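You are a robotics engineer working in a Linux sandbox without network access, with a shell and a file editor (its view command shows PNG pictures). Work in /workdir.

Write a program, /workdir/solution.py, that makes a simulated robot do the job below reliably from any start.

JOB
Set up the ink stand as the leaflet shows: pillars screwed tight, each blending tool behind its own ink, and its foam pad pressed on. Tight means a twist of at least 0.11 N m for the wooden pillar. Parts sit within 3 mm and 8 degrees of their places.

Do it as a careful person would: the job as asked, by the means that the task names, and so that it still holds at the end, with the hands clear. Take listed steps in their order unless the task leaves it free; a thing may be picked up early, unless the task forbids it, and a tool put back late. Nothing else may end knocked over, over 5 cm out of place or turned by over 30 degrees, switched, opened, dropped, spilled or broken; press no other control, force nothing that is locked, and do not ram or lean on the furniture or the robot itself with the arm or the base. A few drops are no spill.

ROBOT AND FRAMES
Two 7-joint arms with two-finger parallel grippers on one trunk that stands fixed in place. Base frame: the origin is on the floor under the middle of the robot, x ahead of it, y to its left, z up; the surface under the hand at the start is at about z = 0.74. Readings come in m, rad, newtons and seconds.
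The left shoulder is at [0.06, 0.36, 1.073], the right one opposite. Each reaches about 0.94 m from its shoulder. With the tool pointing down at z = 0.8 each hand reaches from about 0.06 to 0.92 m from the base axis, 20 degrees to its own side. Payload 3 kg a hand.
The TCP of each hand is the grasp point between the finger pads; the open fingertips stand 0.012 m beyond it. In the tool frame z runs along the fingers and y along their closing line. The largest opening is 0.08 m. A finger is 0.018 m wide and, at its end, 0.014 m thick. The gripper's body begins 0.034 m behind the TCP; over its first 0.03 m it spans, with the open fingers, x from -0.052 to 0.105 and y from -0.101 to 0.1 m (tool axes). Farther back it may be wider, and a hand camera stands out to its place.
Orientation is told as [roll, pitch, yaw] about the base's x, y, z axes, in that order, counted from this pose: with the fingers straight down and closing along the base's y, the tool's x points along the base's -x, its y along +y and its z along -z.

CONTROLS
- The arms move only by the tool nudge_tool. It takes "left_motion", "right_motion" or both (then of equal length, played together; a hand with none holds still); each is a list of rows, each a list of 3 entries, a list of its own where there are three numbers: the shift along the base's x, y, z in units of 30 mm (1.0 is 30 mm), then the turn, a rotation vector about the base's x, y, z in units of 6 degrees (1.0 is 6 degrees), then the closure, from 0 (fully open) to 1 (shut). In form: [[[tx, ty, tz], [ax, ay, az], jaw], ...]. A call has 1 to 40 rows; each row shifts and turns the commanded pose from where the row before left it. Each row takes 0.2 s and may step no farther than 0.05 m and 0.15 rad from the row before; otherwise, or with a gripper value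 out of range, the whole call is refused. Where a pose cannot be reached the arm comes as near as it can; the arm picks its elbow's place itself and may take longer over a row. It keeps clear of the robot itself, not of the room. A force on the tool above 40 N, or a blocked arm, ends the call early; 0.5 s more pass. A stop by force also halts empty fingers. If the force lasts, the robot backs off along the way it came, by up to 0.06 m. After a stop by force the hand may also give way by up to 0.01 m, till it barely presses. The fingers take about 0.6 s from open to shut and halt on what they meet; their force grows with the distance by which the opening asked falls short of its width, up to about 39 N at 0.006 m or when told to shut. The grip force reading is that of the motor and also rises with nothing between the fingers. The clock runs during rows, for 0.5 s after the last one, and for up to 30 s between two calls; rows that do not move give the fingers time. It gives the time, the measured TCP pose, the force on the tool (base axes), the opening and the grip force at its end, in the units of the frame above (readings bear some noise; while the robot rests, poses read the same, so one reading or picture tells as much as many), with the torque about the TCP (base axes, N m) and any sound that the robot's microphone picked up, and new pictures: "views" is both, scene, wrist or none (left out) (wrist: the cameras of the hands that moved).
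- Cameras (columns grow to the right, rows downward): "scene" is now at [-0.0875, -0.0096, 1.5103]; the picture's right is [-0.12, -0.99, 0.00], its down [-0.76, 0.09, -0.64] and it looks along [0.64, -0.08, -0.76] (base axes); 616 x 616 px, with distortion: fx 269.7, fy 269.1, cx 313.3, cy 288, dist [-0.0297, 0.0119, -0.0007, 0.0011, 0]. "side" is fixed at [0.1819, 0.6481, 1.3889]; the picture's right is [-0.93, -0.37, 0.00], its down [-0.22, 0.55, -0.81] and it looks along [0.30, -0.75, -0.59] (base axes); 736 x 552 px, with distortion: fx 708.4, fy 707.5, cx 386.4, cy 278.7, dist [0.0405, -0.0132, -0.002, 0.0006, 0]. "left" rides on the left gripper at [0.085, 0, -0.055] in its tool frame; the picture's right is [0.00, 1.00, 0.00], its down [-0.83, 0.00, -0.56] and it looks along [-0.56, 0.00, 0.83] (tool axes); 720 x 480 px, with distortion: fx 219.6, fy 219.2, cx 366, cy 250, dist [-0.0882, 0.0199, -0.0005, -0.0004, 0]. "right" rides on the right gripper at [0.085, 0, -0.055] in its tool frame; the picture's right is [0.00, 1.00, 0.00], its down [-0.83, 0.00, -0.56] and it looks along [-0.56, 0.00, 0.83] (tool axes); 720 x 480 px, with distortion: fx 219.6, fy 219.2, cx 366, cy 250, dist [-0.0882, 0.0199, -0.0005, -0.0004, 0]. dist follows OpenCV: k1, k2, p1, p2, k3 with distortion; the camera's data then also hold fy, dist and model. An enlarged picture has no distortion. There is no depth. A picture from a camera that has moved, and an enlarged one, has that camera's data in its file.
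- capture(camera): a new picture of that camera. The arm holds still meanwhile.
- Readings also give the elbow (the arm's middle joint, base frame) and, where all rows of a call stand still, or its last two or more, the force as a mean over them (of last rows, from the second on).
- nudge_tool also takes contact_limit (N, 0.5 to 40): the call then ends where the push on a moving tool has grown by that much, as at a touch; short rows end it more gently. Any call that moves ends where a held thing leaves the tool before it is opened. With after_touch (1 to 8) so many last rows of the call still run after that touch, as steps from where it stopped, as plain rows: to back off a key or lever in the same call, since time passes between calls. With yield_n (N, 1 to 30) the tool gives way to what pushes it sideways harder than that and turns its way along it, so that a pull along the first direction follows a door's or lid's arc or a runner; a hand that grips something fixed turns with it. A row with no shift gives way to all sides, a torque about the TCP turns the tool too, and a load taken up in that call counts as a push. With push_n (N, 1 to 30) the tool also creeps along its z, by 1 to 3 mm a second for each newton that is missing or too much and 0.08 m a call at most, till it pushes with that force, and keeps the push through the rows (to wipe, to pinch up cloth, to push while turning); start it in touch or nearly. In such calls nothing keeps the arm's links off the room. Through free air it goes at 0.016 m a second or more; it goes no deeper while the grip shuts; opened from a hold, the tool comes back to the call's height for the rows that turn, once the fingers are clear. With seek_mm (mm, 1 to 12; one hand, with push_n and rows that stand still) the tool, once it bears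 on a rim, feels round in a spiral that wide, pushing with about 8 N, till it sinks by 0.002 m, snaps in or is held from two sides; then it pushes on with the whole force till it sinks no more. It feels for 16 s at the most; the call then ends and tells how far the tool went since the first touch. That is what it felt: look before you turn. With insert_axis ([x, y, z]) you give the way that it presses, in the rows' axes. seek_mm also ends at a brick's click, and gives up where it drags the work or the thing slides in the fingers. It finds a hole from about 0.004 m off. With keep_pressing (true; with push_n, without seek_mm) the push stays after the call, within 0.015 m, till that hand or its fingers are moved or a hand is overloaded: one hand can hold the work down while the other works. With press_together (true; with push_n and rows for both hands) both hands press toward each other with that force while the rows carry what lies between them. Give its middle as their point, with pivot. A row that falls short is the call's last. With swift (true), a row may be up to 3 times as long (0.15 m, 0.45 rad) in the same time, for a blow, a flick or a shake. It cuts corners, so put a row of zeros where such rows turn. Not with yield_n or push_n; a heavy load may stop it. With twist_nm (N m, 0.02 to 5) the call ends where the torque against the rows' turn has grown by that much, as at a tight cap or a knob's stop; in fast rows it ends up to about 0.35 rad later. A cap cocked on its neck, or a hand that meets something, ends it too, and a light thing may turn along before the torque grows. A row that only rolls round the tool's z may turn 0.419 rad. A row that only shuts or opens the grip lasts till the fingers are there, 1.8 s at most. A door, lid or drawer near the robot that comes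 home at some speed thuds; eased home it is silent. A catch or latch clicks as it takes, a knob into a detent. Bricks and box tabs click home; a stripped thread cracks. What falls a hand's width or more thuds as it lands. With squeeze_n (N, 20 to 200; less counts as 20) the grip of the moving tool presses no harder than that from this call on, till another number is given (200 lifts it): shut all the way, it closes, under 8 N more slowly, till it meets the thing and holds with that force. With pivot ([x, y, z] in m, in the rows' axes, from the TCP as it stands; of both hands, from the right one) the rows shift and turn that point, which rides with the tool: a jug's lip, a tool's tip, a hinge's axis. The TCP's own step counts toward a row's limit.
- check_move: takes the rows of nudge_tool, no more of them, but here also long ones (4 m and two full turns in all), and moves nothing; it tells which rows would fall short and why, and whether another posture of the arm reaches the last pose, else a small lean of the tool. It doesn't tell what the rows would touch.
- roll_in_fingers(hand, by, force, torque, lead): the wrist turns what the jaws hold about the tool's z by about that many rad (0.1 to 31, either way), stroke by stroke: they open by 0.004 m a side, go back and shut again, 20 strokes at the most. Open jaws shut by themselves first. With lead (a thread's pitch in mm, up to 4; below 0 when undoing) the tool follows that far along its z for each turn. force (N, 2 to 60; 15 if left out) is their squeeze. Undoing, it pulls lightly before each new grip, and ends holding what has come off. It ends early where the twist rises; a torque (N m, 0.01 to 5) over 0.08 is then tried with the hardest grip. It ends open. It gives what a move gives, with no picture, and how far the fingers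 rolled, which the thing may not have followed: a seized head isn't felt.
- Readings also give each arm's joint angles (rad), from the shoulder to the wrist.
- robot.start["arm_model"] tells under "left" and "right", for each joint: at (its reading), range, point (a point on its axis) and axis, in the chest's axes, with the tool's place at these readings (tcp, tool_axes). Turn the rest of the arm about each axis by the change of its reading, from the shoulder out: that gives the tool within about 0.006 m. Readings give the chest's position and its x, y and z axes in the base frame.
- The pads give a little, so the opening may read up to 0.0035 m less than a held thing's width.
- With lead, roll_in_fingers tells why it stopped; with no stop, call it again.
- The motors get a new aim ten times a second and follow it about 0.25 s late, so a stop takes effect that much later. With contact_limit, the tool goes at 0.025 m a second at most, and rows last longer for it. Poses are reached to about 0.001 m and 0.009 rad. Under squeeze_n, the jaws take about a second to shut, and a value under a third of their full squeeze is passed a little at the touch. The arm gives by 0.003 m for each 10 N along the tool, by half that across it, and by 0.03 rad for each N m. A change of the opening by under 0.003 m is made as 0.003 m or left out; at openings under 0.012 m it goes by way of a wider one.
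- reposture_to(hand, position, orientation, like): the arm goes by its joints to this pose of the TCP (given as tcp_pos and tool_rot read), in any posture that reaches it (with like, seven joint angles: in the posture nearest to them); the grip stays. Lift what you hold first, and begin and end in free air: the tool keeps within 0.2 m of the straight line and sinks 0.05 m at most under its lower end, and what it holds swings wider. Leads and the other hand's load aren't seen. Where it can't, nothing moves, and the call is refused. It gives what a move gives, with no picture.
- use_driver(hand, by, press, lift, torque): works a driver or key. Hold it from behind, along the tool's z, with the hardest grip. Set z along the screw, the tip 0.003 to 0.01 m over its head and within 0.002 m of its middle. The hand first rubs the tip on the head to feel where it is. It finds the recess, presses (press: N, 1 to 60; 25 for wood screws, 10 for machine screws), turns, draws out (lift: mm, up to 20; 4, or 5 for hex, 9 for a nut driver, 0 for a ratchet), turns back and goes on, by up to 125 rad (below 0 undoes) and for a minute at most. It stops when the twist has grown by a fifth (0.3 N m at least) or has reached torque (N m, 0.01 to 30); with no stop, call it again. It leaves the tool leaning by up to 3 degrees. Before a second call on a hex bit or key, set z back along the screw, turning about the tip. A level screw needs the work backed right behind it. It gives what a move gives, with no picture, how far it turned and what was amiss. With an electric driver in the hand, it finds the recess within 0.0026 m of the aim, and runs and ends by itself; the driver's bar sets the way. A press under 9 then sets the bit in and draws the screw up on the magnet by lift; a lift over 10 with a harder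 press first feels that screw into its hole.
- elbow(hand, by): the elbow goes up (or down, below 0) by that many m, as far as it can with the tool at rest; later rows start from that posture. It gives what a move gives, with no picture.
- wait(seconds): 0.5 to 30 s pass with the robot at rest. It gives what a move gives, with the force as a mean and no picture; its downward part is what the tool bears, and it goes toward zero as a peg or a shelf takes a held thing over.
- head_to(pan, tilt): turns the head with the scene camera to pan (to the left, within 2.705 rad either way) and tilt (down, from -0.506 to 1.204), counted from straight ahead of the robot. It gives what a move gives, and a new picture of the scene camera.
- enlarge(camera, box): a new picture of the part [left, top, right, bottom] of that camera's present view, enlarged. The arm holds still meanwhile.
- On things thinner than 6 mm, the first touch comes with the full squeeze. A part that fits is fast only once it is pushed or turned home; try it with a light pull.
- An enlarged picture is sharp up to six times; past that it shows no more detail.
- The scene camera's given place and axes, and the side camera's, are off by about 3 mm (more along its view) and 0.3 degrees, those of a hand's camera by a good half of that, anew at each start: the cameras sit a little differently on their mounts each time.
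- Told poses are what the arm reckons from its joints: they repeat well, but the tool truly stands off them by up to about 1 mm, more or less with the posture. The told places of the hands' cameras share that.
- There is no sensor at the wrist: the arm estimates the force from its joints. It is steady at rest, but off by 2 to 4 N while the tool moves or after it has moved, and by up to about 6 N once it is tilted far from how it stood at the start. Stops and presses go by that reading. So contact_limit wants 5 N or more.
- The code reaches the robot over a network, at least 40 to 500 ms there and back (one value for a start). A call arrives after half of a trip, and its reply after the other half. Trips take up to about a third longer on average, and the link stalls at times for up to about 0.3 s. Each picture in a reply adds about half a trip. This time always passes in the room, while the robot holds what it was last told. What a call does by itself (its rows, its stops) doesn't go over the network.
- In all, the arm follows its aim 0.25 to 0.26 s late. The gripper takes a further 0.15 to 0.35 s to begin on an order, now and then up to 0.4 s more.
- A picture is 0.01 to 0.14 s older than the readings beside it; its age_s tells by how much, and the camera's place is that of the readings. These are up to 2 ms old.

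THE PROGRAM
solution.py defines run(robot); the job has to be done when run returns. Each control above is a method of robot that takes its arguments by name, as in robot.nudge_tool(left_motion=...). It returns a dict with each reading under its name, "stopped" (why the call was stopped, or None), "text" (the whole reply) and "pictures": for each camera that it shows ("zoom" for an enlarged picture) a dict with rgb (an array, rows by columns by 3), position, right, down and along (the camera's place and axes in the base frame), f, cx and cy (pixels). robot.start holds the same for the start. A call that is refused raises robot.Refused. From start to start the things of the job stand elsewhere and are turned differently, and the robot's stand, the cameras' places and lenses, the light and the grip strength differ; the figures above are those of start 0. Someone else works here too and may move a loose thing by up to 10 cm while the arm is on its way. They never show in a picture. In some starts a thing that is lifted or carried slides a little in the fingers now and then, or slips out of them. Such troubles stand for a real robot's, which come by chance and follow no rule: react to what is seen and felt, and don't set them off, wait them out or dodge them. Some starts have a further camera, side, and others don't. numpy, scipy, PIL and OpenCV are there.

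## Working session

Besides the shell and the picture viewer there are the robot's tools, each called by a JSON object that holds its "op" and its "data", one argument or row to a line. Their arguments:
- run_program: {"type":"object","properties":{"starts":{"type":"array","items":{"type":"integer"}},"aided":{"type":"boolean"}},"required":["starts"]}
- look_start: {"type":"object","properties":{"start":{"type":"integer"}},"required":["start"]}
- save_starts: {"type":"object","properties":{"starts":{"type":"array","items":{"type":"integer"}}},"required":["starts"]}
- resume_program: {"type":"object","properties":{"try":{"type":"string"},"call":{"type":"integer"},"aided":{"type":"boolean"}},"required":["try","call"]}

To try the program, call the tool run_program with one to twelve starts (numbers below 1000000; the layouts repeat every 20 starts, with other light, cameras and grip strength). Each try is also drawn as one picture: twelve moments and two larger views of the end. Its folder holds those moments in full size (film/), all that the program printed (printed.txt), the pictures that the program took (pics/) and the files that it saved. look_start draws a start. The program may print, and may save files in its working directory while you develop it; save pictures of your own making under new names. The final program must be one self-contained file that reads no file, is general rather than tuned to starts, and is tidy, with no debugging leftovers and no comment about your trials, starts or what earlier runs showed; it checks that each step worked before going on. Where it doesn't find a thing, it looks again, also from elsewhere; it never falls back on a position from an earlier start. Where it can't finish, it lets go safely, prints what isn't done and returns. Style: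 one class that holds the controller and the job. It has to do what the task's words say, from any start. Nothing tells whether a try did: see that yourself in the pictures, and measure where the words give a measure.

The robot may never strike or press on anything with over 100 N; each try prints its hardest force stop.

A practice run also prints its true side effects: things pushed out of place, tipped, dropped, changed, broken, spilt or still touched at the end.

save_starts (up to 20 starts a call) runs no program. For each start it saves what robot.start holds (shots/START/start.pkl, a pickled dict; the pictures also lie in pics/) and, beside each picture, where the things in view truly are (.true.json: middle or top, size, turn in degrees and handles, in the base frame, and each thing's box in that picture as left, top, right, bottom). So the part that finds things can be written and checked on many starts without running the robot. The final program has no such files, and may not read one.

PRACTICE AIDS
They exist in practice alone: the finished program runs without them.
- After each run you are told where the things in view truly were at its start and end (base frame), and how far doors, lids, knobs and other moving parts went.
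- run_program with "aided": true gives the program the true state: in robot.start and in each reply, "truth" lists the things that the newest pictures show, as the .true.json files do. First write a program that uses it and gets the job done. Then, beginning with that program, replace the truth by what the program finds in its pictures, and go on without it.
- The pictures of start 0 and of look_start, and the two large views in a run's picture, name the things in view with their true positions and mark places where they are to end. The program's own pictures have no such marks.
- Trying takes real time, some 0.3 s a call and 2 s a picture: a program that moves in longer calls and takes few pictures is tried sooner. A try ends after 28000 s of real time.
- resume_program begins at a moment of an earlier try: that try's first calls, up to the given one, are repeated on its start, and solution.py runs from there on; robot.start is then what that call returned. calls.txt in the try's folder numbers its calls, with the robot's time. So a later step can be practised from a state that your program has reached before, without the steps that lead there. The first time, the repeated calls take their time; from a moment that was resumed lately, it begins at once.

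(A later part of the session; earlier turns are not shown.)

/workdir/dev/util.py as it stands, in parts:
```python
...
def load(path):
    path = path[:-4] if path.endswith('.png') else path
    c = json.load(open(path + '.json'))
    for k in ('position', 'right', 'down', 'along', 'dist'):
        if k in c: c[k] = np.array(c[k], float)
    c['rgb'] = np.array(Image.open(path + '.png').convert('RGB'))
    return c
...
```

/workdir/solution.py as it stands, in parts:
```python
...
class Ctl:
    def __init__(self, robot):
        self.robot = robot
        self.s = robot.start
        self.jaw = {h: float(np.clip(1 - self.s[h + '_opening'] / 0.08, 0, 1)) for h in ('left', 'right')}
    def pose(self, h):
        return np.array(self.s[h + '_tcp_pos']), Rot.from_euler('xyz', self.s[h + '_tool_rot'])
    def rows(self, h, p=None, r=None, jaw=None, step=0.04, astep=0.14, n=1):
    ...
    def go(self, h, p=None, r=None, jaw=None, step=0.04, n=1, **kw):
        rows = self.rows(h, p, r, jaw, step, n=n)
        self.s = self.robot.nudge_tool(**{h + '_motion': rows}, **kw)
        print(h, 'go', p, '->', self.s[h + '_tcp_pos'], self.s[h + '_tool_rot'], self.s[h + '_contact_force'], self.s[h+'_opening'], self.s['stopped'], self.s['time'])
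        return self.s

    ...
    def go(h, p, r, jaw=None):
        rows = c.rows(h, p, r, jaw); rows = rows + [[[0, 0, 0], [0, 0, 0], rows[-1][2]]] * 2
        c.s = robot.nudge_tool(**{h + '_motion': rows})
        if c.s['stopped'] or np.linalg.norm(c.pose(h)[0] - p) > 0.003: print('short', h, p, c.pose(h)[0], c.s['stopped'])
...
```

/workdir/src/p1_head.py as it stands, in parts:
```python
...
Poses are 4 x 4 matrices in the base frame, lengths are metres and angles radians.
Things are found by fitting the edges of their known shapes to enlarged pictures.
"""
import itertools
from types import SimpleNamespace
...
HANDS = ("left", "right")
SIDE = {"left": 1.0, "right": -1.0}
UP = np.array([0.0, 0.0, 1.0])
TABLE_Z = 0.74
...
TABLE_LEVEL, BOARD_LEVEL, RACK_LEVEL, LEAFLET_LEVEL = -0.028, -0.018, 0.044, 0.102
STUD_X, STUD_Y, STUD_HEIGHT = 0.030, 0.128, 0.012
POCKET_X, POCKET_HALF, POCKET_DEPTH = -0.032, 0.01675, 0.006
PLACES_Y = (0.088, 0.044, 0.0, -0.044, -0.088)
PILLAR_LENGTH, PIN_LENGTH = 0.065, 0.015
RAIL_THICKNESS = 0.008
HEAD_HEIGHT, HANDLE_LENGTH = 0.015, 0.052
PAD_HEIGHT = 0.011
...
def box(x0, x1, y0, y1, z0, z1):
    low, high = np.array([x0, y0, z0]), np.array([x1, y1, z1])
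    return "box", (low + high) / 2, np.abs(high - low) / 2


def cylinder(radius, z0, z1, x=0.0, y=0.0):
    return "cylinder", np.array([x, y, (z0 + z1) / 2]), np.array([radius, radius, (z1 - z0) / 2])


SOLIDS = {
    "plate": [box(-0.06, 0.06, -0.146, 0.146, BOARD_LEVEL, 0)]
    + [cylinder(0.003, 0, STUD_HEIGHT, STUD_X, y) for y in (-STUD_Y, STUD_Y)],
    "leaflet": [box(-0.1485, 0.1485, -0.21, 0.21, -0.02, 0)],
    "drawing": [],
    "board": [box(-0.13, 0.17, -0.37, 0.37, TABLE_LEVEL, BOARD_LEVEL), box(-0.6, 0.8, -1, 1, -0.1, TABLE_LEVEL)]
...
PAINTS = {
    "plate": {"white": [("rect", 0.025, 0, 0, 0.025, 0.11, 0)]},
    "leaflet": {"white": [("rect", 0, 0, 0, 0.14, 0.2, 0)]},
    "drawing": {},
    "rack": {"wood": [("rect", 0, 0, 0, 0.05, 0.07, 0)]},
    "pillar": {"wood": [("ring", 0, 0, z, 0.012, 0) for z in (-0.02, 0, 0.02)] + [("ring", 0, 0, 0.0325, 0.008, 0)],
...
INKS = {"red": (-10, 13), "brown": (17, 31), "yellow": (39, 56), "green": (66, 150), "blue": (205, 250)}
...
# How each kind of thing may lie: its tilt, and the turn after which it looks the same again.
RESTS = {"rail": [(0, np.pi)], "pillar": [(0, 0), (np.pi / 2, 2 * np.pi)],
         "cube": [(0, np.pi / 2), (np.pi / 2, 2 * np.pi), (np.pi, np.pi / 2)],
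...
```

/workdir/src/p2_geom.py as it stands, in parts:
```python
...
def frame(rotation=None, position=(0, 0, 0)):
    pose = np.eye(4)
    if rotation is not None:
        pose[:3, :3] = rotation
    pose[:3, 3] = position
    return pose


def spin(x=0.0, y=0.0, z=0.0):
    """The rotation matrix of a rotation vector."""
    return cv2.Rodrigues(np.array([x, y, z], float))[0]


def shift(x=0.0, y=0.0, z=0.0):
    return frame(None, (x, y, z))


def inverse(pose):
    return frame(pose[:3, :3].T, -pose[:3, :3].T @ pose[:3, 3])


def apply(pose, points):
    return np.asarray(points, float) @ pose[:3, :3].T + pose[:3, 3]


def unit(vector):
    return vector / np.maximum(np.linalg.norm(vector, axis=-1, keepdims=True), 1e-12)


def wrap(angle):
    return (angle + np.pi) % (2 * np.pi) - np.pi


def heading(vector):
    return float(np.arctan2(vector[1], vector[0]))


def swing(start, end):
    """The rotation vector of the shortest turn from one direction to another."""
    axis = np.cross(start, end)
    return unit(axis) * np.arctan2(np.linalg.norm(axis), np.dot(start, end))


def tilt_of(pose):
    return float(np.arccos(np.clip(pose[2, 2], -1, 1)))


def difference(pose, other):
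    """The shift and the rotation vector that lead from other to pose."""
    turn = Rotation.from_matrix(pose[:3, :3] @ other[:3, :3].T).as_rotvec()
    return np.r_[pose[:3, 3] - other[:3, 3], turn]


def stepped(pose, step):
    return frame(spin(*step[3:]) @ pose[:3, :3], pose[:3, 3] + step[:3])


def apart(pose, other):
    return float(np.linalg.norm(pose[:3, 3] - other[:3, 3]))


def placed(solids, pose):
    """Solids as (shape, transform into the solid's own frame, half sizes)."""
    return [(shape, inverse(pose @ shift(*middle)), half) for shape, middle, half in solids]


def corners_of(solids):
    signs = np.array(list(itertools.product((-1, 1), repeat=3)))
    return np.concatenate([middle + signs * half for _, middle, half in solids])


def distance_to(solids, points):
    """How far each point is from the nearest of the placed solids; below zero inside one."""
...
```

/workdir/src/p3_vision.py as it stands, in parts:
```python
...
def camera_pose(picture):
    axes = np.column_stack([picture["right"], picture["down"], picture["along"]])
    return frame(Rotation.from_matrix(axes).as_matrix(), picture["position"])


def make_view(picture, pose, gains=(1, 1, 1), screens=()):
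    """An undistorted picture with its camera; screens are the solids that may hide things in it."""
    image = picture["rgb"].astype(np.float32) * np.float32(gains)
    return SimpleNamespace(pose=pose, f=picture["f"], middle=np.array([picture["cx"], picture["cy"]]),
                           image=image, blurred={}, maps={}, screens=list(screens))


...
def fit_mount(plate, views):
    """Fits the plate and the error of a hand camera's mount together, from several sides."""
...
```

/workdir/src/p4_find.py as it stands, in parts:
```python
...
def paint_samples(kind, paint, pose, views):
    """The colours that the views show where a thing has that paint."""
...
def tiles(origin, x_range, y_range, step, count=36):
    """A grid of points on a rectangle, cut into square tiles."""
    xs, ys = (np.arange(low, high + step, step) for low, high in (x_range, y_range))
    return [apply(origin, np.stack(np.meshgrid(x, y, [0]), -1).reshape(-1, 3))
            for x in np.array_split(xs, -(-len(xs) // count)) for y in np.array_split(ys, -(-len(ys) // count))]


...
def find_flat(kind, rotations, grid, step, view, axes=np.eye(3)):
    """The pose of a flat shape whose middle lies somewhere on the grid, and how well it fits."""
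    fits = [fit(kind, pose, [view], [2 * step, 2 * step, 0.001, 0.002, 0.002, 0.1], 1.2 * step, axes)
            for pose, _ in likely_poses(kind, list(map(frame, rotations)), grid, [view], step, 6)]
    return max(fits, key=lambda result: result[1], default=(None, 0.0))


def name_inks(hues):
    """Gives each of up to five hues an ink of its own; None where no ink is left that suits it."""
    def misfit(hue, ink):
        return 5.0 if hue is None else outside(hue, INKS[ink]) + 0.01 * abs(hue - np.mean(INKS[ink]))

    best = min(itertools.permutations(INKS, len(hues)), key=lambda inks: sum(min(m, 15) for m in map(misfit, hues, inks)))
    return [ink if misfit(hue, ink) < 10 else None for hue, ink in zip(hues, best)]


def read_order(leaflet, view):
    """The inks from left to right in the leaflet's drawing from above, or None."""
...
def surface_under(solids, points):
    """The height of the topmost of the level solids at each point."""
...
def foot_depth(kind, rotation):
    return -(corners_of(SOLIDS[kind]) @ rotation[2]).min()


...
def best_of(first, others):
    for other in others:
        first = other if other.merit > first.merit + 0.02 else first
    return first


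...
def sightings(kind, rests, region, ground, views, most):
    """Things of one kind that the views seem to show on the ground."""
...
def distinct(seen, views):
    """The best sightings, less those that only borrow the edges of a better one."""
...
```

```bash
cd /workdir && sed -i 's/^import itertools/import functools\nimport itertools/' src/p1_head.py && cat > src/p4b_hand.py <<'E'


# ---------------------------------------------------------------- the hand

DOWN = np.diag([-1.0, 1.0, -1.0])
CAMERA_MOUNT = frame(spin(y=-0.5966) @ spin(z=np.pi / 2), (0.085, 0, -0.055))
CAMERA_SOLIDS = [box(0.07, 0.106, -0.016, 0.016, -0.1, -0.047), box(0.02, 0.07, -0.016, 0.016, -0.11, -0.07)]
SHOULDER = {hand: np.array([0.06, 0.36 * SIDE[hand], 1.073]) for hand in HANDS}
WIDTH = {"pillar": 0.024, "rail": 0.04, "cube": 0.032, "tool": 0.03, "pad": 0.03}
PERIOD = {"rail": np.pi, "cube": np.pi / 2}

# Ways to hold each kind: cost, leans of the hand about its closing line in degrees, the pinched
# point (x, z) of the thing, and how far that point lies beyond the TCP.
GRIPS = {
    "pillar": [(0, [0], (0, 0.021), 0.0035), (0, [68, 76], (0, 0.018), 0.0045),
               (1, [60, 84, -48, -55], (0, 0.018), 0.0055), (2, [70, 90, 110, -70, -90, -110], (0, 0), 0.0045),
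               (3, [70, 90, 110, -70, -90, -110], (0, -0.02), 0.0045), (3, [90, -90, -110], (0, 0.022), 0.0045)],
    "rail": [(0, [0], (0, 0), 0.005), (0.5, [0], (0, 0), 0.0098)],
    "cube": [(0, [-11, -17], (-0.003, 0.004), 0.007), (0, [-11, -17], (-0.003, 0.007), 0.009),
             (0.5, [-24], (-0.003, 0.005), 0.008), (1, [0, 12, 24], (0, 0.004), 0.007),
             (1, [45, 62, 75, 90, -50, -90, 115, -135, 155, -155, 180], (0, 0), 0.008)],
    "tool": [(0, [0], (0, 0.002), 0.007), (1, [12, -12], (0, 0.002), 0.008),
             (1, [58, 66, 82, 100, -42, -50, -82, -100], (0, 0), 0.004), (2, [180, 150, -140], (0, -0.03), 0.004)],
    "pad": [(0, [0], (0, 0.001), 0.008), (1, [10, -10], (0, 0.001), 0.0095),
            (1, [62, 75, 90, -50, -90, 115], (0, 0), 0.006), (1, [180, 156, -156], (0, -0.001), 0.0115)],
}


def grips(kind):
    """Each way to hold a thing: its cost and the tool's pose in the thing's frame."""
    across = frame(spin(z=np.pi / 2 if kind == "rail" else 0))
    return [(cost + 0.1 * rank, across @ frame(spin(y=np.radians(lean)), (x, 0, z)) @ frame(DOWN, back * UP))
            for cost, leans, (x, z), back in GRIPS[kind] for rank, lean in enumerate(leans)]


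def variants(kind, pose):
    """The poses in which a thing looks the same."""
    if kind not in PERIOD:
        azimuth = heading(pose[:3, 2]) if tilt_of(pose) > 0.1 else 0.0
        pose = frame(spin(*swing(UP, pose[:3, 2])) @ spin(z=azimuth), pose[:3, 3])
    return [pose @ frame(spin(z=angle)) for angle in np.arange(0, 6.28, PERIOD.get(kind, np.pi / 12))]


def hand_solids(opening):
    solids = [box(-0.021, 0.021, -0.101, 0.101, -0.1, -0.033), box(-0.032, 0.032, -0.06, 0.06, -0.1, -0.065),
              box(-0.052, -0.028, -0.016, 0.016, -0.1, -0.039), cylinder(0.055, -0.27, -0.1)]
    for way in (-1, 1):
        for half, thickness, z0, z1 in ((0.009, 0.0145, -0.006, 0.012), (0.0105, 0.021, -0.015, -0.006),
                                        (0.0105, 0.0265, -0.033, -0.015)):
            solids.append(box(-half, half, way * opening / 2, way * (opening / 2 + thickness), z0, z1))
    return solids


def skin(solids):
    """Points all over the surfaces of the solids, closer together on the small ones."""
    points = []
    for shape, middle, half in solids:
        spacing = np.clip(0.4 * np.median(half), 0.005, 0.02)
        ticks = [np.linspace(-1, 1, int(np.ceil(2 * h / spacing)) + 1) for h in half]
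        grid = np.stack(np.meshgrid(*ticks), -1).reshape(-1, 3)
        grid = grid[np.abs(grid).max(1) == 1]
        if shape == "cylinder":
            grid[:, :2] = unit(grid[:, :2]) * np.abs(grid[:, :2]).max(1, keepdims=True)
        points.append(middle + grid * half)
    return np.concatenate(points)


@functools.lru_cache(maxsize=None)
def hand_skin(millimetres):
    return skin(hand_solids(millimetres / 1000) + CAMERA_SOLIDS)


def gaps(solids, points, within):
    """The distance from the points to each of the solids that may be nearer to them than within."""
    low, high, found = points.min(0) - within, points.max(0) + within, [within]
    for solid in solids:
        pose = inverse(solid[1])
        extent = np.abs(pose[:3, :3]) @ solid[2]
        if (pose[:3, 3] + extent > low).all() and (pose[:3, 3] - extent < high).all():
            found.append(min(within, distance_to([solid], points).min()))
    return np.array(found)


def raised(tool, height):
    """The tool drawn upward, square to its closing line."""
    return shift(*(height * unit(UP - tool[2, 1] * tool[:3, 1]))) @ tool


def arm_coordinates(hand, tool):
    """Radius, azimuth and height from the shoulder, the wrist's turn from its middle, and the lean."""
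    offset, lean = tool[:3, 3] - SHOULDER[hand], swing(UP, -tool[:3, 2])
    turn = wrap(heading(spin(*-lean) @ -tool[:3, 0]) - heading(offset) + SIDE[hand] * np.pi / 4)
    return np.array([np.hypot(offset[0], offset[1]), heading(offset), offset[2], turn, lean[0], lean[1]])


def tool_at(hand, coordinates):
    radius, azimuth, height, turn, *lean = coordinates
    rotation = spin(*lean) @ spin(z=turn + azimuth - SIDE[hand] * np.pi / 4) @ DOWN
    return frame(rotation, SHOULDER[hand] + [radius * np.cos(azimuth), radius * np.sin(azimuth), height])


def strain(hand, tool):
    """How awkward a pose is for the arm; infinite where it is out of the question."""
    wrist = tool[:3, 3] - 0.21 * tool[:3, 2] - SHOULDER[hand]
    reach, outward = np.linalg.norm(wrist), unit(wrist[:2]) @ tool[:2, 2]
    if tool[2, 2] > -0.05 or outward > 0.5 or not 0.235 < reach < 0.82:
        return np.inf
    turn = abs(arm_coordinates(hand, tool)[3])
    if turn > 2.8:
        return np.inf
    stretch = max(reach - 0.72, 0) / 0.05 + max(0.29 - reach, 0) / 0.015
    return (turn / 2.4) ** 4 + stretch ** 2 + 2 * max(outward - 0.2, 0) + 4 * abs(tool[2, 1])


def route(hand, start, goal, points, solids):
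    """Legs that lead up, across and down, as low as leaves the points on the hand enough room."""
    if np.linalg.norm(difference(goal, start) * [1, 1, 0, 0.1, 0.1, 0.1]) < 0.012:
        return [[goal]]
    best, room = None, -np.inf
    for rise in (0.0, 0.015, 0.035, 0.06, 0.1, 0.15, 0.22):
        level = max(start[2, 3], goal[2, 3]) + rise
        first, last = (arm_coordinates(hand, shift(z=level - pose[2, 3]) @ pose) for pose in (start, goal))
        change = np.abs(last - first)
        count = int(np.ceil(max(apart(start, goal) / 0.04, np.linalg.norm(change[[1, 3, 4, 5]]) / 0.14)))
        across = [tool_at(hand, between) for between in np.linspace(first, last, 2 * count + 1)]
        least = min(gaps(solids, apply(pose, points), 0.016).min() for pose in across)
        if least > room + 0.001:
            best, room = [across[:1], across[2::2], [goal]], least
        if room > 0.014:
            break
    return best if room > 0.002 else None


def rows_along(start, legs, jaw, stride=0.045):
    """The rows of nudge_tool that follow the legs, with a pause after each."""
    rows = []
    for leg in legs:
        before = len(rows)
        for pose in leg:
            step = difference(pose, start)
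            count = int(np.ceil(max(np.linalg.norm(step[:3]) / stride, np.linalg.norm(step[3:]) / 0.145) - 1e-6))
            for _ in range(count):
                rows.append([(step[:3] / count / 0.03).tolist(), (step[3:] / count / np.radians(6)).tolist(), jaw])
            start = pose
        if len(rows) > before:
            rows += still_rows(1, jaw)
    return rows or still_rows(1, jaw)


def still_rows(count, jaw):
    return [[[0.0, 0.0, 0.0], [0.0, 0.0, 0.0], jaw]] * count
E
cat > src/p5_job.py <<'E'


# ---------------------------------------------------------------- the job

COUNT = {"pillar": 2, "rail": 1, "cube": 5, "tool": 5, "pad": 5}
HOST = {"pillar": "plate", "rail": "plate", "cube": "plate", "tool": "rail", "pad": "tool"}
ENTRY = {"pillar": 0.019, "rail": 0.022, "cube": 0.016, "tool": 0.06, "pad": 0.014}
DROPS = {"pillar": [0.0], "rail": [0.0], "cube": np.arange(0.0005, 0.015, 0.001),
         "tool": [0.0005, 0.005, 0.012, 0.02, 0.03], "pad": [0.0, 0.002, 0.004]}
TIGHT_TORQUE, PAD_PRESS = 0.16, 29
MOST_SETBACKS, MOST_MOVES = 25, 70


class Setback(Exception):
    """A step did not work; the robot looks around again and has another go."""


class InkStand:
    """Controls the robot and does the job."""

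    def __init__(self, robot):
        self.robot = robot
        self.readings = dict(robot.start)
        self.lenses = dict(robot.start["pictures"])
        self.mounts = dict.fromkeys(HANDS, CAMERA_MOUNT)
        self.gains = dict.fromkeys(self.lenses, (1, 1, 1))
        self.jaws = dict.fromkeys(HANDS, 0.0)
        self.working = None
        self.held = None
        self.plates = {}
        self.fixtures = {}
        self.things = []
        self.order = None
        self.out_of_reach = []
        self.surveys = 0

    # ---- moving

    def call(self, control, **arguments):
        reply = getattr(self.robot, control)(**arguments)
        self.readings.update(reply)
        return reply.get("stopped")

    def tool(self, hand):
        rotation = Rotation.from_euler("xyz", self.readings[hand + "_tool_rot"]).as_matrix()
        return frame(rotation @ DOWN, self.readings[hand + "_tcp_pos"])

    def opening(self, hand):
        return self.readings[hand + "_opening"]

    def play(self, hand, rows, **options):
        for first in range(0, len(rows), 40):
            stopped = self.call("nudge_tool", **{hand + "_motion": rows[first:first + 40]}, **options)
            if stopped:
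                return stopped
        return None

    def move(self, hand, goal, stride=0.02, **options):
        return self.play(hand, rows_along(self.tool(hand), [[goal]], self.jaws[hand], stride), **options)

    def settle(self, hand, goal, lever=0.05):
        """Creeps to a nearby pose; the joints stick, so that may take several small moves."""
        for attempt in range(6):
            error = difference(goal, self.tool(hand)) * [1, 1, 0.6, lever, lever, lever]
            if np.abs(error).max() < 0.00025 + 0.00005 * attempt or self.move(hand, goal):
                return

    def set_opening(self, hand, opening, **options):
        self.jaws[hand] = float(np.clip(1 - opening / 0.08, 0, 1))
        self.play(hand, still_rows(2, self.jaws[hand]), **options)

    def solids(self, without=None):
        parts = list(self.fixtures.items()) + [(t.kind, t.pose) for t in self.things if t is not without]
        return [solid for kind, pose in parts for solid in placed(SOLIDS[kind], pose)]

    def travel(self, hand, goal):
        """Takes a hand, with what it holds, over everything else to a pose."""
        if self.working not in (None, hand):
            self.park(self.working)
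        self.working = hand
        points = hand_skin(round(1000 * self.opening(hand)))
        if self.held:
            points = np.r_[points, apply(self.held.in_hand, skin(SOLIDS[self.held.kind]))]
        legs = route(hand, self.tool(hand), goal, points, self.solids(self.held))
        if legs is None:
            raise Setback("there is no free way for the hand")
        stopped = self.play(hand, rows_along(self.tool(hand), legs, self.jaws[hand]))
        if stopped:
            raise Setback(stopped)

    def park(self, hand):
        self.travel(hand, frame(DOWN, (0.42, 0.52 * SIDE[hand], 1.08)))
        self.working = None

    # ---- looking

    def look(self, camera, points):
        """An enlarged view that takes in the points."""
        lens, screens = self.lenses[camera], []
        if camera in HANDS:
            pose = self.tool(camera) @ self.mounts[camera]
            screens = placed(hand_solids(self.opening(camera)), self.tool(camera))
        else:
            pose = camera_pose(lens)
        local = apply(inverse(pose), points)
        flat = np.clip(local[:, :2] / np.maximum(local[:, 2:], 0.01), -2, 2)
        square = (flat ** 2).sum(1, keepdims=True)
        pixels = lens["f"] * flat * (1 + lens["dist"][0] * square + lens["dist"][1] * square ** 2)
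        size = np.array(lens["rgb"].shape[1::-1])
        low = np.clip(pixels.min(0) + [lens["cx"], lens["cy"]], 0, size - 60)
        high = np.clip(pixels.max(0) + [lens["cx"], lens["cy"]], low + 60, size)
        picture = self.robot.enlarge(camera=camera, box=[int(v) for v in (*low, *high)])["pictures"]["zoom"]
        return make_view(picture, pose, self.gains[camera], screens)

    def look_at(self, camera, kind, pose, margin):
        shape = [(name, middle, half + margin) for name, middle, half in SOLIDS[kind]]
        return self.look(camera, apply(pose, corners_of(shape)))

    def hold_camera(self, hand, place, yaw, pitch):
        """Brings a hand's camera to a place over the kit."""
        plate = self.fixtures["plate"]
        rotation = plate[:3, :3] @ spin(z=np.radians(yaw)) @ spin(y=np.radians(pitch)) @ DOWN
        self.travel(hand, frame(rotation, apply(plate, place) - rotation @ CAMERA_MOUNT[:3, 3]))

    def balance(self, camera, plate, views):
        """Sets a camera's colour gains so that the plate looks grey."""
        colours = paint_samples("plate", "white", plate, views) / self.gains[camera]
        colours = colours[colours.max(1) <= max(245, np.percentile(colours.max(1), 20))]
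        self.gains[camera] = 1 / np.median(colours / colours.mean(1, keepdims=True), 0)

    def find_kit(self):
        """Finds the plate, the rack and the leaflet with the head, and reads the order of the inks."""
        for hand in HANDS:
            self.park(hand)
        area = box(0.28, 0.95, -0.5, 0.5, TABLE_Z, TABLE_Z + 0.05)
        for pan, tilt in ((0, 0.85), (0.2, 0.7), (-0.2, 0.7), (0, 0.6)):
            self.call("head_to", pan=pan, tilt=tilt)
            self.lenses["scene"] = self.readings["pictures"]["scene"]
            view = self.look("scene", corners_of([area]) + [0, pan, 0])
            grid = tiles(shift(z=TABLE_Z - TABLE_LEVEL), (0.3, 0.85), (-0.4, 0.4), 0.01)
            plate, quality = find_flat("plate", [spin(z=a) for a in np.linspace(-0.6, 0.6, 17)], grid, 0.01, view)
            if quality < 0.6:
                continue
            self.balance("scene", plate, [view])
            view = self.look("scene", apply(plate, corners_of([box(0.1, 0.4, -0.36, 0.4, 0, 0.2)])))
            leans = [plate[:3, :3] @ spin(z=a) @ spin(y=-np.pi / 3) for a in np.linspace(-0.4, 0.4, 17)]
            grid = tiles(plate @ shift(z=LEAFLET_LEVEL), (0.15, 0.5), (-0.35, 0.35), 0.01)
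            leaflet, _ = find_flat("leaflet", leans, grid, 0.01, view)
            self.order = None if leaflet is None else read_order(leaflet, self.look_at("scene", "leaflet", leaflet, 0))
            if self.order:
                self.fixtures = {"plate": plate, "board": plate, "leaflet": leaflet}
                return
        raise Setback("the base plate or the leaflet cannot be seen")

    def calibrate(self, hand):
        """Looks at the plate from four sides to learn where it is and how the camera sits on the hand."""
        side, plate, views = -SIDE[hand], self.fixtures["plate"], []
        for place, yaw, pitch in (((-0.06, 0, 0.2), 0, 0), ((-0.04, -0.04 * side, 0.17), 45 * side, 22),
                                  ((0, -0.11 * side, 0.19), 90 * side, 0), ((0.03, -0.04 * side, 0.2), 130 * side, 10)):
            self.hold_camera(hand, place, yaw, pitch)
            views.append(self.look_at(hand, "plate", plate, 0.012))
        grid = tiles(frame(plate[:3, :3], (*plate[:2, 3], TABLE_Z - TABLE_LEVEL)), (-0.1, 0.1), (-0.1, 0.1), 0.005)
        plate, quality = find_flat("plate", [spin(z=heading(plate[:3, 0]))], grid, 0.005, views[0])
        if quality > 0.4:
            level = frame(spin(z=heading(plate[:3, 0])), (*plate[:2, 3], TABLE_Z - TABLE_LEVEL))
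            plate, correction, quality = fit_mount(level, views)
        if quality < 0.6:
            raise Setback(f"the {hand} hand's camera does not show the base plate")
        self.mounts[hand] = self.mounts[hand] @ correction
        self.plates[hand] = self.fixtures["plate"] = self.fixtures["board"] = plate
        self.balance(hand, plate, views)

    def overviews(self, hand):
        """Wide views of the hand's half of the table, each time from other places."""
        if hand not in self.plates:
            self.calibrate(hand)
        views = []
        for k, y in enumerate((0.06, 0.24, 0.42)):
            x, pitch = ((-0.09, 8), (0.06, 30), (-0.02, 18))[(k % 2 + self.surveys) % 3]
            self.hold_camera(hand, (x, y * SIDE[hand], 0.31), 0, pitch)
            area = box(-0.21, 0.25, -0.28, 0.28, BOARD_LEVEL, BOARD_LEVEL)
            views.append(self.look(hand, apply(self.plates[hand] @ shift(y=0.9 * y * SIDE[hand]), corners_of([area]))))
        return views

    def survey(self):
        """Finds all the parts that are not in their places yet."""
        hands = sorted(HANDS, key=lambda hand: hand != self.working)
        views = [view for hand in hands for view in self.overviews(hand)]
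        self.surveys += 1
        plate = self.fixtures["plate"]
        region = plate, (-0.22, 0.28), (-0.6, 0.6)
        grid = tiles(plate @ shift(z=RACK_LEVEL), *region[1:], 0.006)
        rack, quality = max((find_flat("rack", [plate[:3, :3]], grid, 0.006, view) for view in views),
                            key=lambda result: result[1])
        if quality > 0.5:
            self.fixtures["rack"] = rack
        self.things = [thing for thing in self.things if thing.seat is not None]
        ground = self.solids()
        for view in views:
            view.screens += [(shape, into, half - 0.0015) for shape, into, half in ground
                             if -into[:3, 2] @ into[:3, 3] > plate[2, 3] - 0.01]
        missing = {kind: COUNT[kind] - len(self.seated(kind)) for kind in COUNT}
        seen, found = [], {kind: [] for kind in COUNT}
        for rests in (USUAL_RESTS, OTHER_RESTS):
            for kind in rests:
                if sum(thing.merit > 0.72 for thing in found[kind]) < missing[kind]:
                    seen += sightings(kind, rests[kind], region, ground, views, 3 * missing[kind] + 8)
            chosen = distinct(seen, views)
            found = {kind: [thing for thing in chosen if thing.kind == kind][:missing[kind]] for kind in COUNT}
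        self.things += sum(found.values(), [])

    def close_view(self, hand, thing, margin=0.015):
        view = self.look_at(hand, thing.kind, thing.pose, margin)
        view.screens += [(shape, into, half - 0.0012) for shape, into, half in self.solids(thing)]
        return view

    def inspect(self, hand, thing):
        """Measures a thing from close by."""
        seen = sighting(thing.kind, thing.pose, [self.close_view(hand, thing)])
        if seen.merit < 0.45:
            raise Setback(f"the {thing.kind} is not where it was")
        thing.pose, thing.hue = seen.pose, thing.hue if seen.hue is None else seen.hue

    def inspect_held(self, hand, also=np.zeros((0, 3))):
        """Measures how the held thing sits in the fingers; the view also takes in the points given."""
        thing, tool = self.held, self.tool(hand)
        self.check_grip(hand)
        guess = tool @ thing.in_hand
        view = self.look(hand, np.r_[apply(guess, 1.3 * corners_of(SOLIDS[thing.kind])), also])
        freedom = [0.003, 0.0005, 0.003, 0.02, 0.1, 0.02]

        def attempt(x=0.0, z=0.0, lean=0.0):
            start = tool @ frame(spin(y=lean), (x, 0, z)) @ thing.in_hand
            return judged(thing.kind, start, [view], freedom, 0.003, tool[:3, :3])

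        seen = attempt()
        if seen.merit < 0.65:
            slides = itertools.product((-0.005, 0, 0.005), (0, 0.005), (-0.2, 0, 0.2))
            seen = best_of(seen, itertools.starmap(attempt, slides))
        if seen.merit < 0.35:
            raise Setback(f"the {thing.kind} does not sit well in the fingers")
        thing.pose, thing.in_hand = seen.pose, inverse(tool) @ seen.pose
        return view

    def check_grip(self, hand):
        if not -0.012 < self.opening(hand) - WIDTH[self.held.kind] < 0.003:
            raise Setback(f"the {self.held.kind} is not in the fingers")

    # ---- planning

    def seated(self, kind):
        return [thing for thing in self.things if thing.kind == kind and thing.seat is not None]

    def loose(self, kind):
        return [thing for thing in self.things if thing.kind == kind and thing.seat is None]

    def seat_for(self, thing):
        """The number of the place where a loose thing belongs, or None if its colour is unclear."""
        free = [k for k in range(COUNT[thing.kind]) if k not in [other.seat for other in self.seated(thing.kind)]]
        if "ink" not in PAINTS[thing.kind]:
            return free[0]
        others = [other for other in self.loose(thing.kind) if other is not thing]
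        ink = name_inks([other.hue for other in [thing] + others], [self.order[k] for k in free])[0]
        return ink and self.order.index(ink)

    def seat_pose(self, kind, seat, hand):
        rail_top = PILLAR_LENGTH + RAIL_THICKNESS
        place = {"plate": (0, 0, 0), "pillar": (STUD_X, STUD_Y * (-1) ** seat, PILLAR_LENGTH / 2),
                 "rail": (STUD_X, 0, rail_top - RAIL_THICKNESS / 2),
                 "cube": (POCKET_X, PLACES_Y[seat], 0.01 - POCKET_DEPTH),
                 "tool": (STUD_X, PLACES_Y[seat], rail_top + HEAD_HEIGHT / 2),
                 "pad": (STUD_X, PLACES_Y[seat], rail_top + HEAD_HEIGHT + PAD_HEIGHT / 2)}[kind]
        return self.plates[hand] @ shift(*place)

    def free_spots(self, thing, near):
        """A few spots on the plate or the board with level room for a thing, the nearest first."""
        plate, solids = self.fixtures["plate"], self.solids(thing)
        solids += placed([box(-0.05, -0.014, -0.11, 0.11, 0, 0.005)], plate)
        spots = np.concatenate(tiles(plate, (-0.1, 0.14), (-0.34, 0.34), 0.02))
        spots[:, 2] = surface_under(solids, spots)
        for radius, angle in itertools.product((0.015, 0.03), np.arange(12) * np.pi / 6):
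            around = spots + radius * np.array([np.cos(angle), np.sin(angle), 0])
            spots = spots[np.abs(surface_under(solids, around) - spots[:, 2]) < 0.001]
        spots = spots[(distance_to(solids, spots + 0.04 * UP) > 0.039) & (spots[:, 2] < plate[2, 3] + 0.002)]
        chosen = []
        for spot in sorted(spots, key=lambda spot: np.linalg.norm(spot - near)):
            if all(np.linalg.norm(spot - other) > 0.07 for other in chosen):
                chosen.append(spot)
        return chosen[:4]

    def stopovers(self, thing, near):
        """Groups of poses in which to set a thing down to grip it anew, the most useful first."""
        spots = self.free_spots(thing, near)
        tilts = {"pillar": [0, np.pi / 2], "tool": [1.42], "rail": []}.get(thing.kind, [0, 0.5, np.pi / 2, 1.8])
        for tilt in tilts:
            height = foot_depth(thing.kind, spin(y=tilt)) + 0.0005
            yaws = np.arange(12) * np.pi / 6 if tilt else [0, 0.5, 1.0] if thing.kind == "cube" else [0]
            for spot in spots:
                yield [frame(spin(z=yaw) @ spin(y=tilt), spot + height * UP) for yaw in yaws]

    def best_pose(self, hand, tools, opening, solids, like, drops=(0.0,)):
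        """Of these tool poses, raised by one of the drops, the one with most room and least strain."""
        def effort(tool):
            barred = any(side == hand and np.abs(difference(tool, other) * [8, 8, 8, 1, 1, 1]).max() < 0.09
                         for side, other in self.out_of_reach)
            return np.inf if barred else strain(hand, tool) + 0.15 * np.linalg.norm(tool[:3, :3] - like[:3, :3])

        best, points = (np.inf, None), hand_skin(round(1000 * opening))
        for cost, tool in sorted(((effort(tool), tool) for tool in tools), key=lambda pair: pair[0]):
            for drop in drops:
                if cost + 150 * drop >= best[0]:
                    break
                pose = shift(z=drop) @ tool
                room = gaps(solids, apply(pose, points), 0.008)
                if room.min() > 0.0009 and gaps(solids, apply(raised(pose, 0.025), points), 0.002).min() > 0.0009:
                    total = cost + 150 * drop + 1.5 * ((1 - room / 0.008) ** 3).sum()
                    best = min(best, (total, pose), key=lambda pair: pair[0])
                    break
        return best

    def placing(self, hand, thing, grip, goals, final, like):
        tools = [pose @ grip for goal in goals for pose in variants(thing.kind, goal)]
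        drops = DROPS[thing.kind] if final or thing.kind == "pillar" else (0.0, 0.003, 0.007)
        return self.best_pose(hand, tools, WIDTH[thing.kind] + 0.006, self.solids(thing), like, drops)

    def in_reach(self, hand, poses):
        """Asks the robot whether the arm gets to each pose in turn, and remembers those it does not."""
        legs, start = [], self.tool(hand)
        for pose in poses:
            ends = [arm_coordinates(hand, shift(z=0.06) @ end) for end in (legs[-1] if legs else start, pose)]
            legs += [tool_at(hand, between) for between in np.linspace(*ends, 6)[1:]] + [pose]
            rows = [[(step[:3] / 0.03).tolist(), (step[3:] / np.radians(6)).tolist(), self.jaws[hand]]
                    for step in map(difference, legs, [start] + legs)]
            if "every row is in reach" not in self.robot.check_move(**{hand + "_motion": rows})["text"]:
                self.out_of_reach.append((hand, pose))
                return False
        return True

    def plan_transfer(self, thing, hands, goals, final):
        """The best hand and grip with which to take a thing to one of the goals, or None."""
        poses = variants(thing.kind, levelled(thing.pose))
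        for _ in range(6):
            best = SimpleNamespace(cost=np.inf)
            for hand, (cost, grip), slack in itertools.product(hands, grips(thing.kind), (0.012, 0.006)):
                cost += 4 * np.linalg.norm(thing.pose[:3, 3] - SHOULDER[hand]) + 0.7 * (hand != self.working)
                if cost >= best.cost or final and thing.kind == "pillar" and grip[2, 2] > -0.99:
                    continue
                opening = WIDTH[thing.kind] + slack
                effort, pick = self.best_pose(hand, [pose @ grip for pose in poses], opening, self.solids(),
                                              self.tool(hand))
                if cost + effort < best.cost:
                    more, place = self.placing(hand, thing, grip, goals, final, pick)
                    if cost + effort + more < best.cost:
                        best = SimpleNamespace(cost=cost + effort + more, hand=hand, opening=opening, pick=pick,
                                               place=place, goals=goals, final=final)
            if best.cost == np.inf:
                break
            if self.working not in (None, best.hand):
                self.park(self.working)
            if self.in_reach(best.hand, [best.pick, best.place]):
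                return best
        return None

    def plan(self, thing):
        """How to take a thing to its place or, where no grip allows that, to a stopover."""
        seat = self.seat_for(thing)
        if seat is None:
            return None
        goal = self.seat_pose(thing.kind, seat, "right")
        plan = self.plan_transfer(thing, HANDS, [goal], True)
        for goals in () if plan else self.stopovers(thing, (goal[:3, 3] + thing.pose[:3, 3]) / 2):
            plan = self.plan_transfer(thing, HANDS, goals, False)
            if plan:
                break
        return plan

    # ---- handling

    def pick(self, thing, plan):
        """Looks at a thing from just above it, takes it and lifts it. Gives the plan as it then stands."""
        for _ in range(4):
            hand, hover = plan.hand, raised(plan.pick, 0.035)
            self.jaws[hand] = 1 - plan.opening / 0.08
            self.travel(hand, hover)
            self.inspect(hand, thing)
            plan = self.plan(thing)
            if plan is None:
                break
            if self.working == plan.hand and np.abs(difference(raised(plan.pick, 0.035), hover)
                                                    * [30, 30, 30, 1, 1, 1]).max() < 0.6:
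                self.jaws[hand] = 1 - plan.opening / 0.08
                self.travel(hand, raised(plan.pick, 0.035))
                self.grasp(hand, thing, plan.pick)
                return plan
        raise Setback(f"there is no way to grip the {thing.kind}")

    def grasp(self, hand, thing, pose):
        self.move(hand, pose, contact_limit=12)
        if apart(self.tool(hand), pose) > 0.003:
            raise Setback(f"something is in the way of the fingers at the {thing.kind}")
        if apart(self.tool(hand), pose) > 0.0007:
            self.move(hand, pose)
        self.set_opening(hand, 0, squeeze_n=20 if thing.kind in ("cube", "pad") else 200)
        thing.in_hand = inverse(self.tool(hand)) @ levelled(thing.pose)
        thing.in_hand[1, 3] = 0
        self.held = thing
        self.check_grip(hand)
        upright_tool = thing.kind == "tool" and tilt_of(thing.pose) < 0.5
        stopped = self.move(hand, shift(z=ENTRY["tool"] + 0.005 if upright_tool else 0.025) @ pose, 0.012)
        if stopped:
            raise Setback(stopped)

    def aim(self, hand, goals, final, entry):
        """Brings the held thing over a goal; gives the tool's pose for letting go of it there."""
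        thing = self.held
        _, place = self.placing(hand, thing, inverse(thing.in_hand), goals, final, self.tool(hand))
        if place is None:
            raise Setback(f"the {thing.kind} cannot be set down as it is held")
        self.travel(hand, shift(z=entry) @ place)
        return place

    def measure_seat(self, hand, seat):
        """Measures the held thing and its place in one view."""
        kind, host = self.held.kind, HOST[self.held.kind]
        goal, expected = self.seat_pose(kind, seat, hand), self.seat_pose(host, seat, hand)
        around = box(-0.03, 0.03, -0.03, 0.03, -0.02, 0) if kind != "pillar" else box(-0.07, 0.04, -0.04, 0.04, -0.03, 0)
        view = self.inspect_held(hand, apply(goal, corners_of([around])))
        view.screens += [solid for thing in self.things if thing.kind != host or apart(thing.pose, expected) > 0.02
                         for solid in placed(SOLIDS[thing.kind], thing.pose)]
        pose, quality = fit(host, expected, [view], [0.001, 0.001, 0.0002, 0.0005, 0.0005, 0.002], 0.002)
        return pose @ inverse(expected) @ goal if quality > 0.4 else goal

    def insert(self, hand, seat):
        """Lowers the held thing into its place, feeling for the way in where it sticks."""
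        kind, entry = self.held.kind, ENTRY[self.held.kind]
        short = {"pillar": 0.0075, "tool": 0.006}.get(kind, 0.002)
        self.aim(hand, [self.seat_pose(kind, seat, hand)], True, entry)
        for _ in range(3):
            place = self.aim(hand, [self.measure_seat(hand, seat)], True, entry)
            if kind in ("pillar", "rail", "tool"):
                self.settle(hand, shift(z=entry) @ place, 0.1 if kind == "rail" else 0.05)
            stopped = self.move(hand, place, contact_limit=10)
            self.check_grip(hand)
            if not stopped and kind in ("cube", "pad"):
                self.settle(hand, place, 0.02)
            if self.tool(hand)[2, 3] > place[2, 3] + short and kind in ("pillar", "rail"):
                self.play(hand, still_rows(2, self.jaws[hand]), push_n=12, seek_mm=3, insert_axis=[0, 0, -1])
            if self.tool(hand)[2, 3] < place[2, 3] + short:
                return
            self.move(hand, shift(z=entry) @ place)
        raise Setback(f"the {kind} does not go into its place")

    def release(self, hand):
        thing, self.held = self.held, None
        thing.pose = self.tool(hand) @ thing.in_hand
        self.set_opening(hand, WIDTH[thing.kind] + 0.006)

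    def withdraw(self, hand):
        self.move(hand, raised(self.tool(hand), 0.04), 0.014)

    def set_down(self, hand, goals):
        self.aim(hand, goals, False, 0.012)
        self.inspect_held(hand)
        self.move(hand, self.aim(hand, goals, False, 0.012), contact_limit=8)
        self.check_grip(hand)
        self.release(hand)
        self.withdraw(hand)

    def screw_tight(self, hand, seat):
        """Turns the pillar that stands on a stud until it is tight."""
        tool, goal = self.tool(hand), self.seat_pose("pillar", seat, hand)
        self.move(hand, frame(spin(z=heading(-tool[:3, 0])) @ DOWN, (*goal[:2, 3], tool[2, 3])))
        for _ in range(4):
            stopped = self.call("roll_in_fingers", hand=hand, by=25, torque=TIGHT_TORQUE, lead=1.0)
            self.jaws[hand] = 1 - self.opening(hand) / 0.08
            if stopped and "torque asked" in stopped:
                return
        raise Setback("the pillar does not get tight")

    def press(self, hand, thing, force):
        """Presses on the top of a thing with the shut fingertips."""
        top = thing.pose[:3, 3] + (corners_of(SOLIDS[thing.kind])[:, 2].max() + 0.012) * UP
        pose = frame(spin(z=heading(-self.tool(hand)[:3, 0])) @ DOWN, top)
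        self.set_opening(hand, 0, squeeze_n=200)
        self.travel(hand, shift(z=0.004) @ pose)
        self.move(hand, shift(z=-0.002) @ pose, contact_limit=8)
        self.play(hand, still_rows(10, self.jaws[hand]), push_n=force)
        self.move(hand, shift(z=0.03) @ pose, 0.01)

    def in_place(self, hand, thing, seat):
        self.inspect(hand, thing)
        goal = self.seat_pose(thing.kind, seat, hand)
        turn = min(np.linalg.norm(difference(thing.pose, pose)[3:]) for pose in variants(thing.kind, goal))
        return apart(thing.pose, goal) < 0.0024 and (turn if thing.kind in PERIOD else tilt_of(thing.pose)) < 0.09

    def advance(self, kind):
        """Moves one part of that kind into its place, or nearer to it."""
        def urgency(thing):
            on_plate = distance_to(placed(SOLIDS["plate"], self.fixtures["plate"]), thing.pose[None, :3, 3])[0] < 0.04
            return not on_plate, tilt_of(thing.pose) > 0.8, kind == "cube" and (self.seat_for(thing) or 0) % 2

        for thing in sorted(self.loose(kind), key=urgency):
            plan = self.plan(thing)
            if plan:
                break
        else:
            raise Setback(f"no {kind} can be found and gripped")
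        plan = self.pick(thing, plan)
        hand, seat = plan.hand, self.seat_for(thing)
        if not plan.final:
            self.set_down(hand, plan.goals)
            return
        self.insert(hand, seat)
        self.release(hand)
        thing.pose = min(variants(kind, self.seat_pose(kind, seat, hand)),
                         key=lambda pose: np.linalg.norm(pose - thing.pose))
        if kind == "pillar":
            self.screw_tight(hand, seat)
        self.withdraw(hand)
        if kind == "pad" and self.in_place(hand, thing, seat):
            self.press(hand, thing, PAD_PRESS)
        if self.in_place(hand, thing, seat):
            thing.seat = seat

    def let_go(self):
        """Sets down whatever is held where the hand is, and draws the hand clear."""
        hand = self.working
        if hand is None:
            return
        if self.held and self.opening(hand) > 0.004:
            self.move(hand, shift(z=TABLE_Z + 0.014 - self.tool(hand)[2, 3]) @ self.tool(hand), contact_limit=7)
            self.set_opening(hand, self.opening(hand) + 0.008)
        self.held = None
        self.move(hand, shift(z=max(0.0, TABLE_Z + 0.17 - self.tool(hand)[2, 3])) @ self.tool(hand))

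    def unfinished(self):
        return [kind for kind in COUNT if len(self.seated(kind)) < COUNT[kind]]

    def run(self):
        setbacks, surveyed = 0, False
        for _ in range(MOST_MOVES):
            try:
                if not self.fixtures:
                    self.find_kit()
                if not surveyed:
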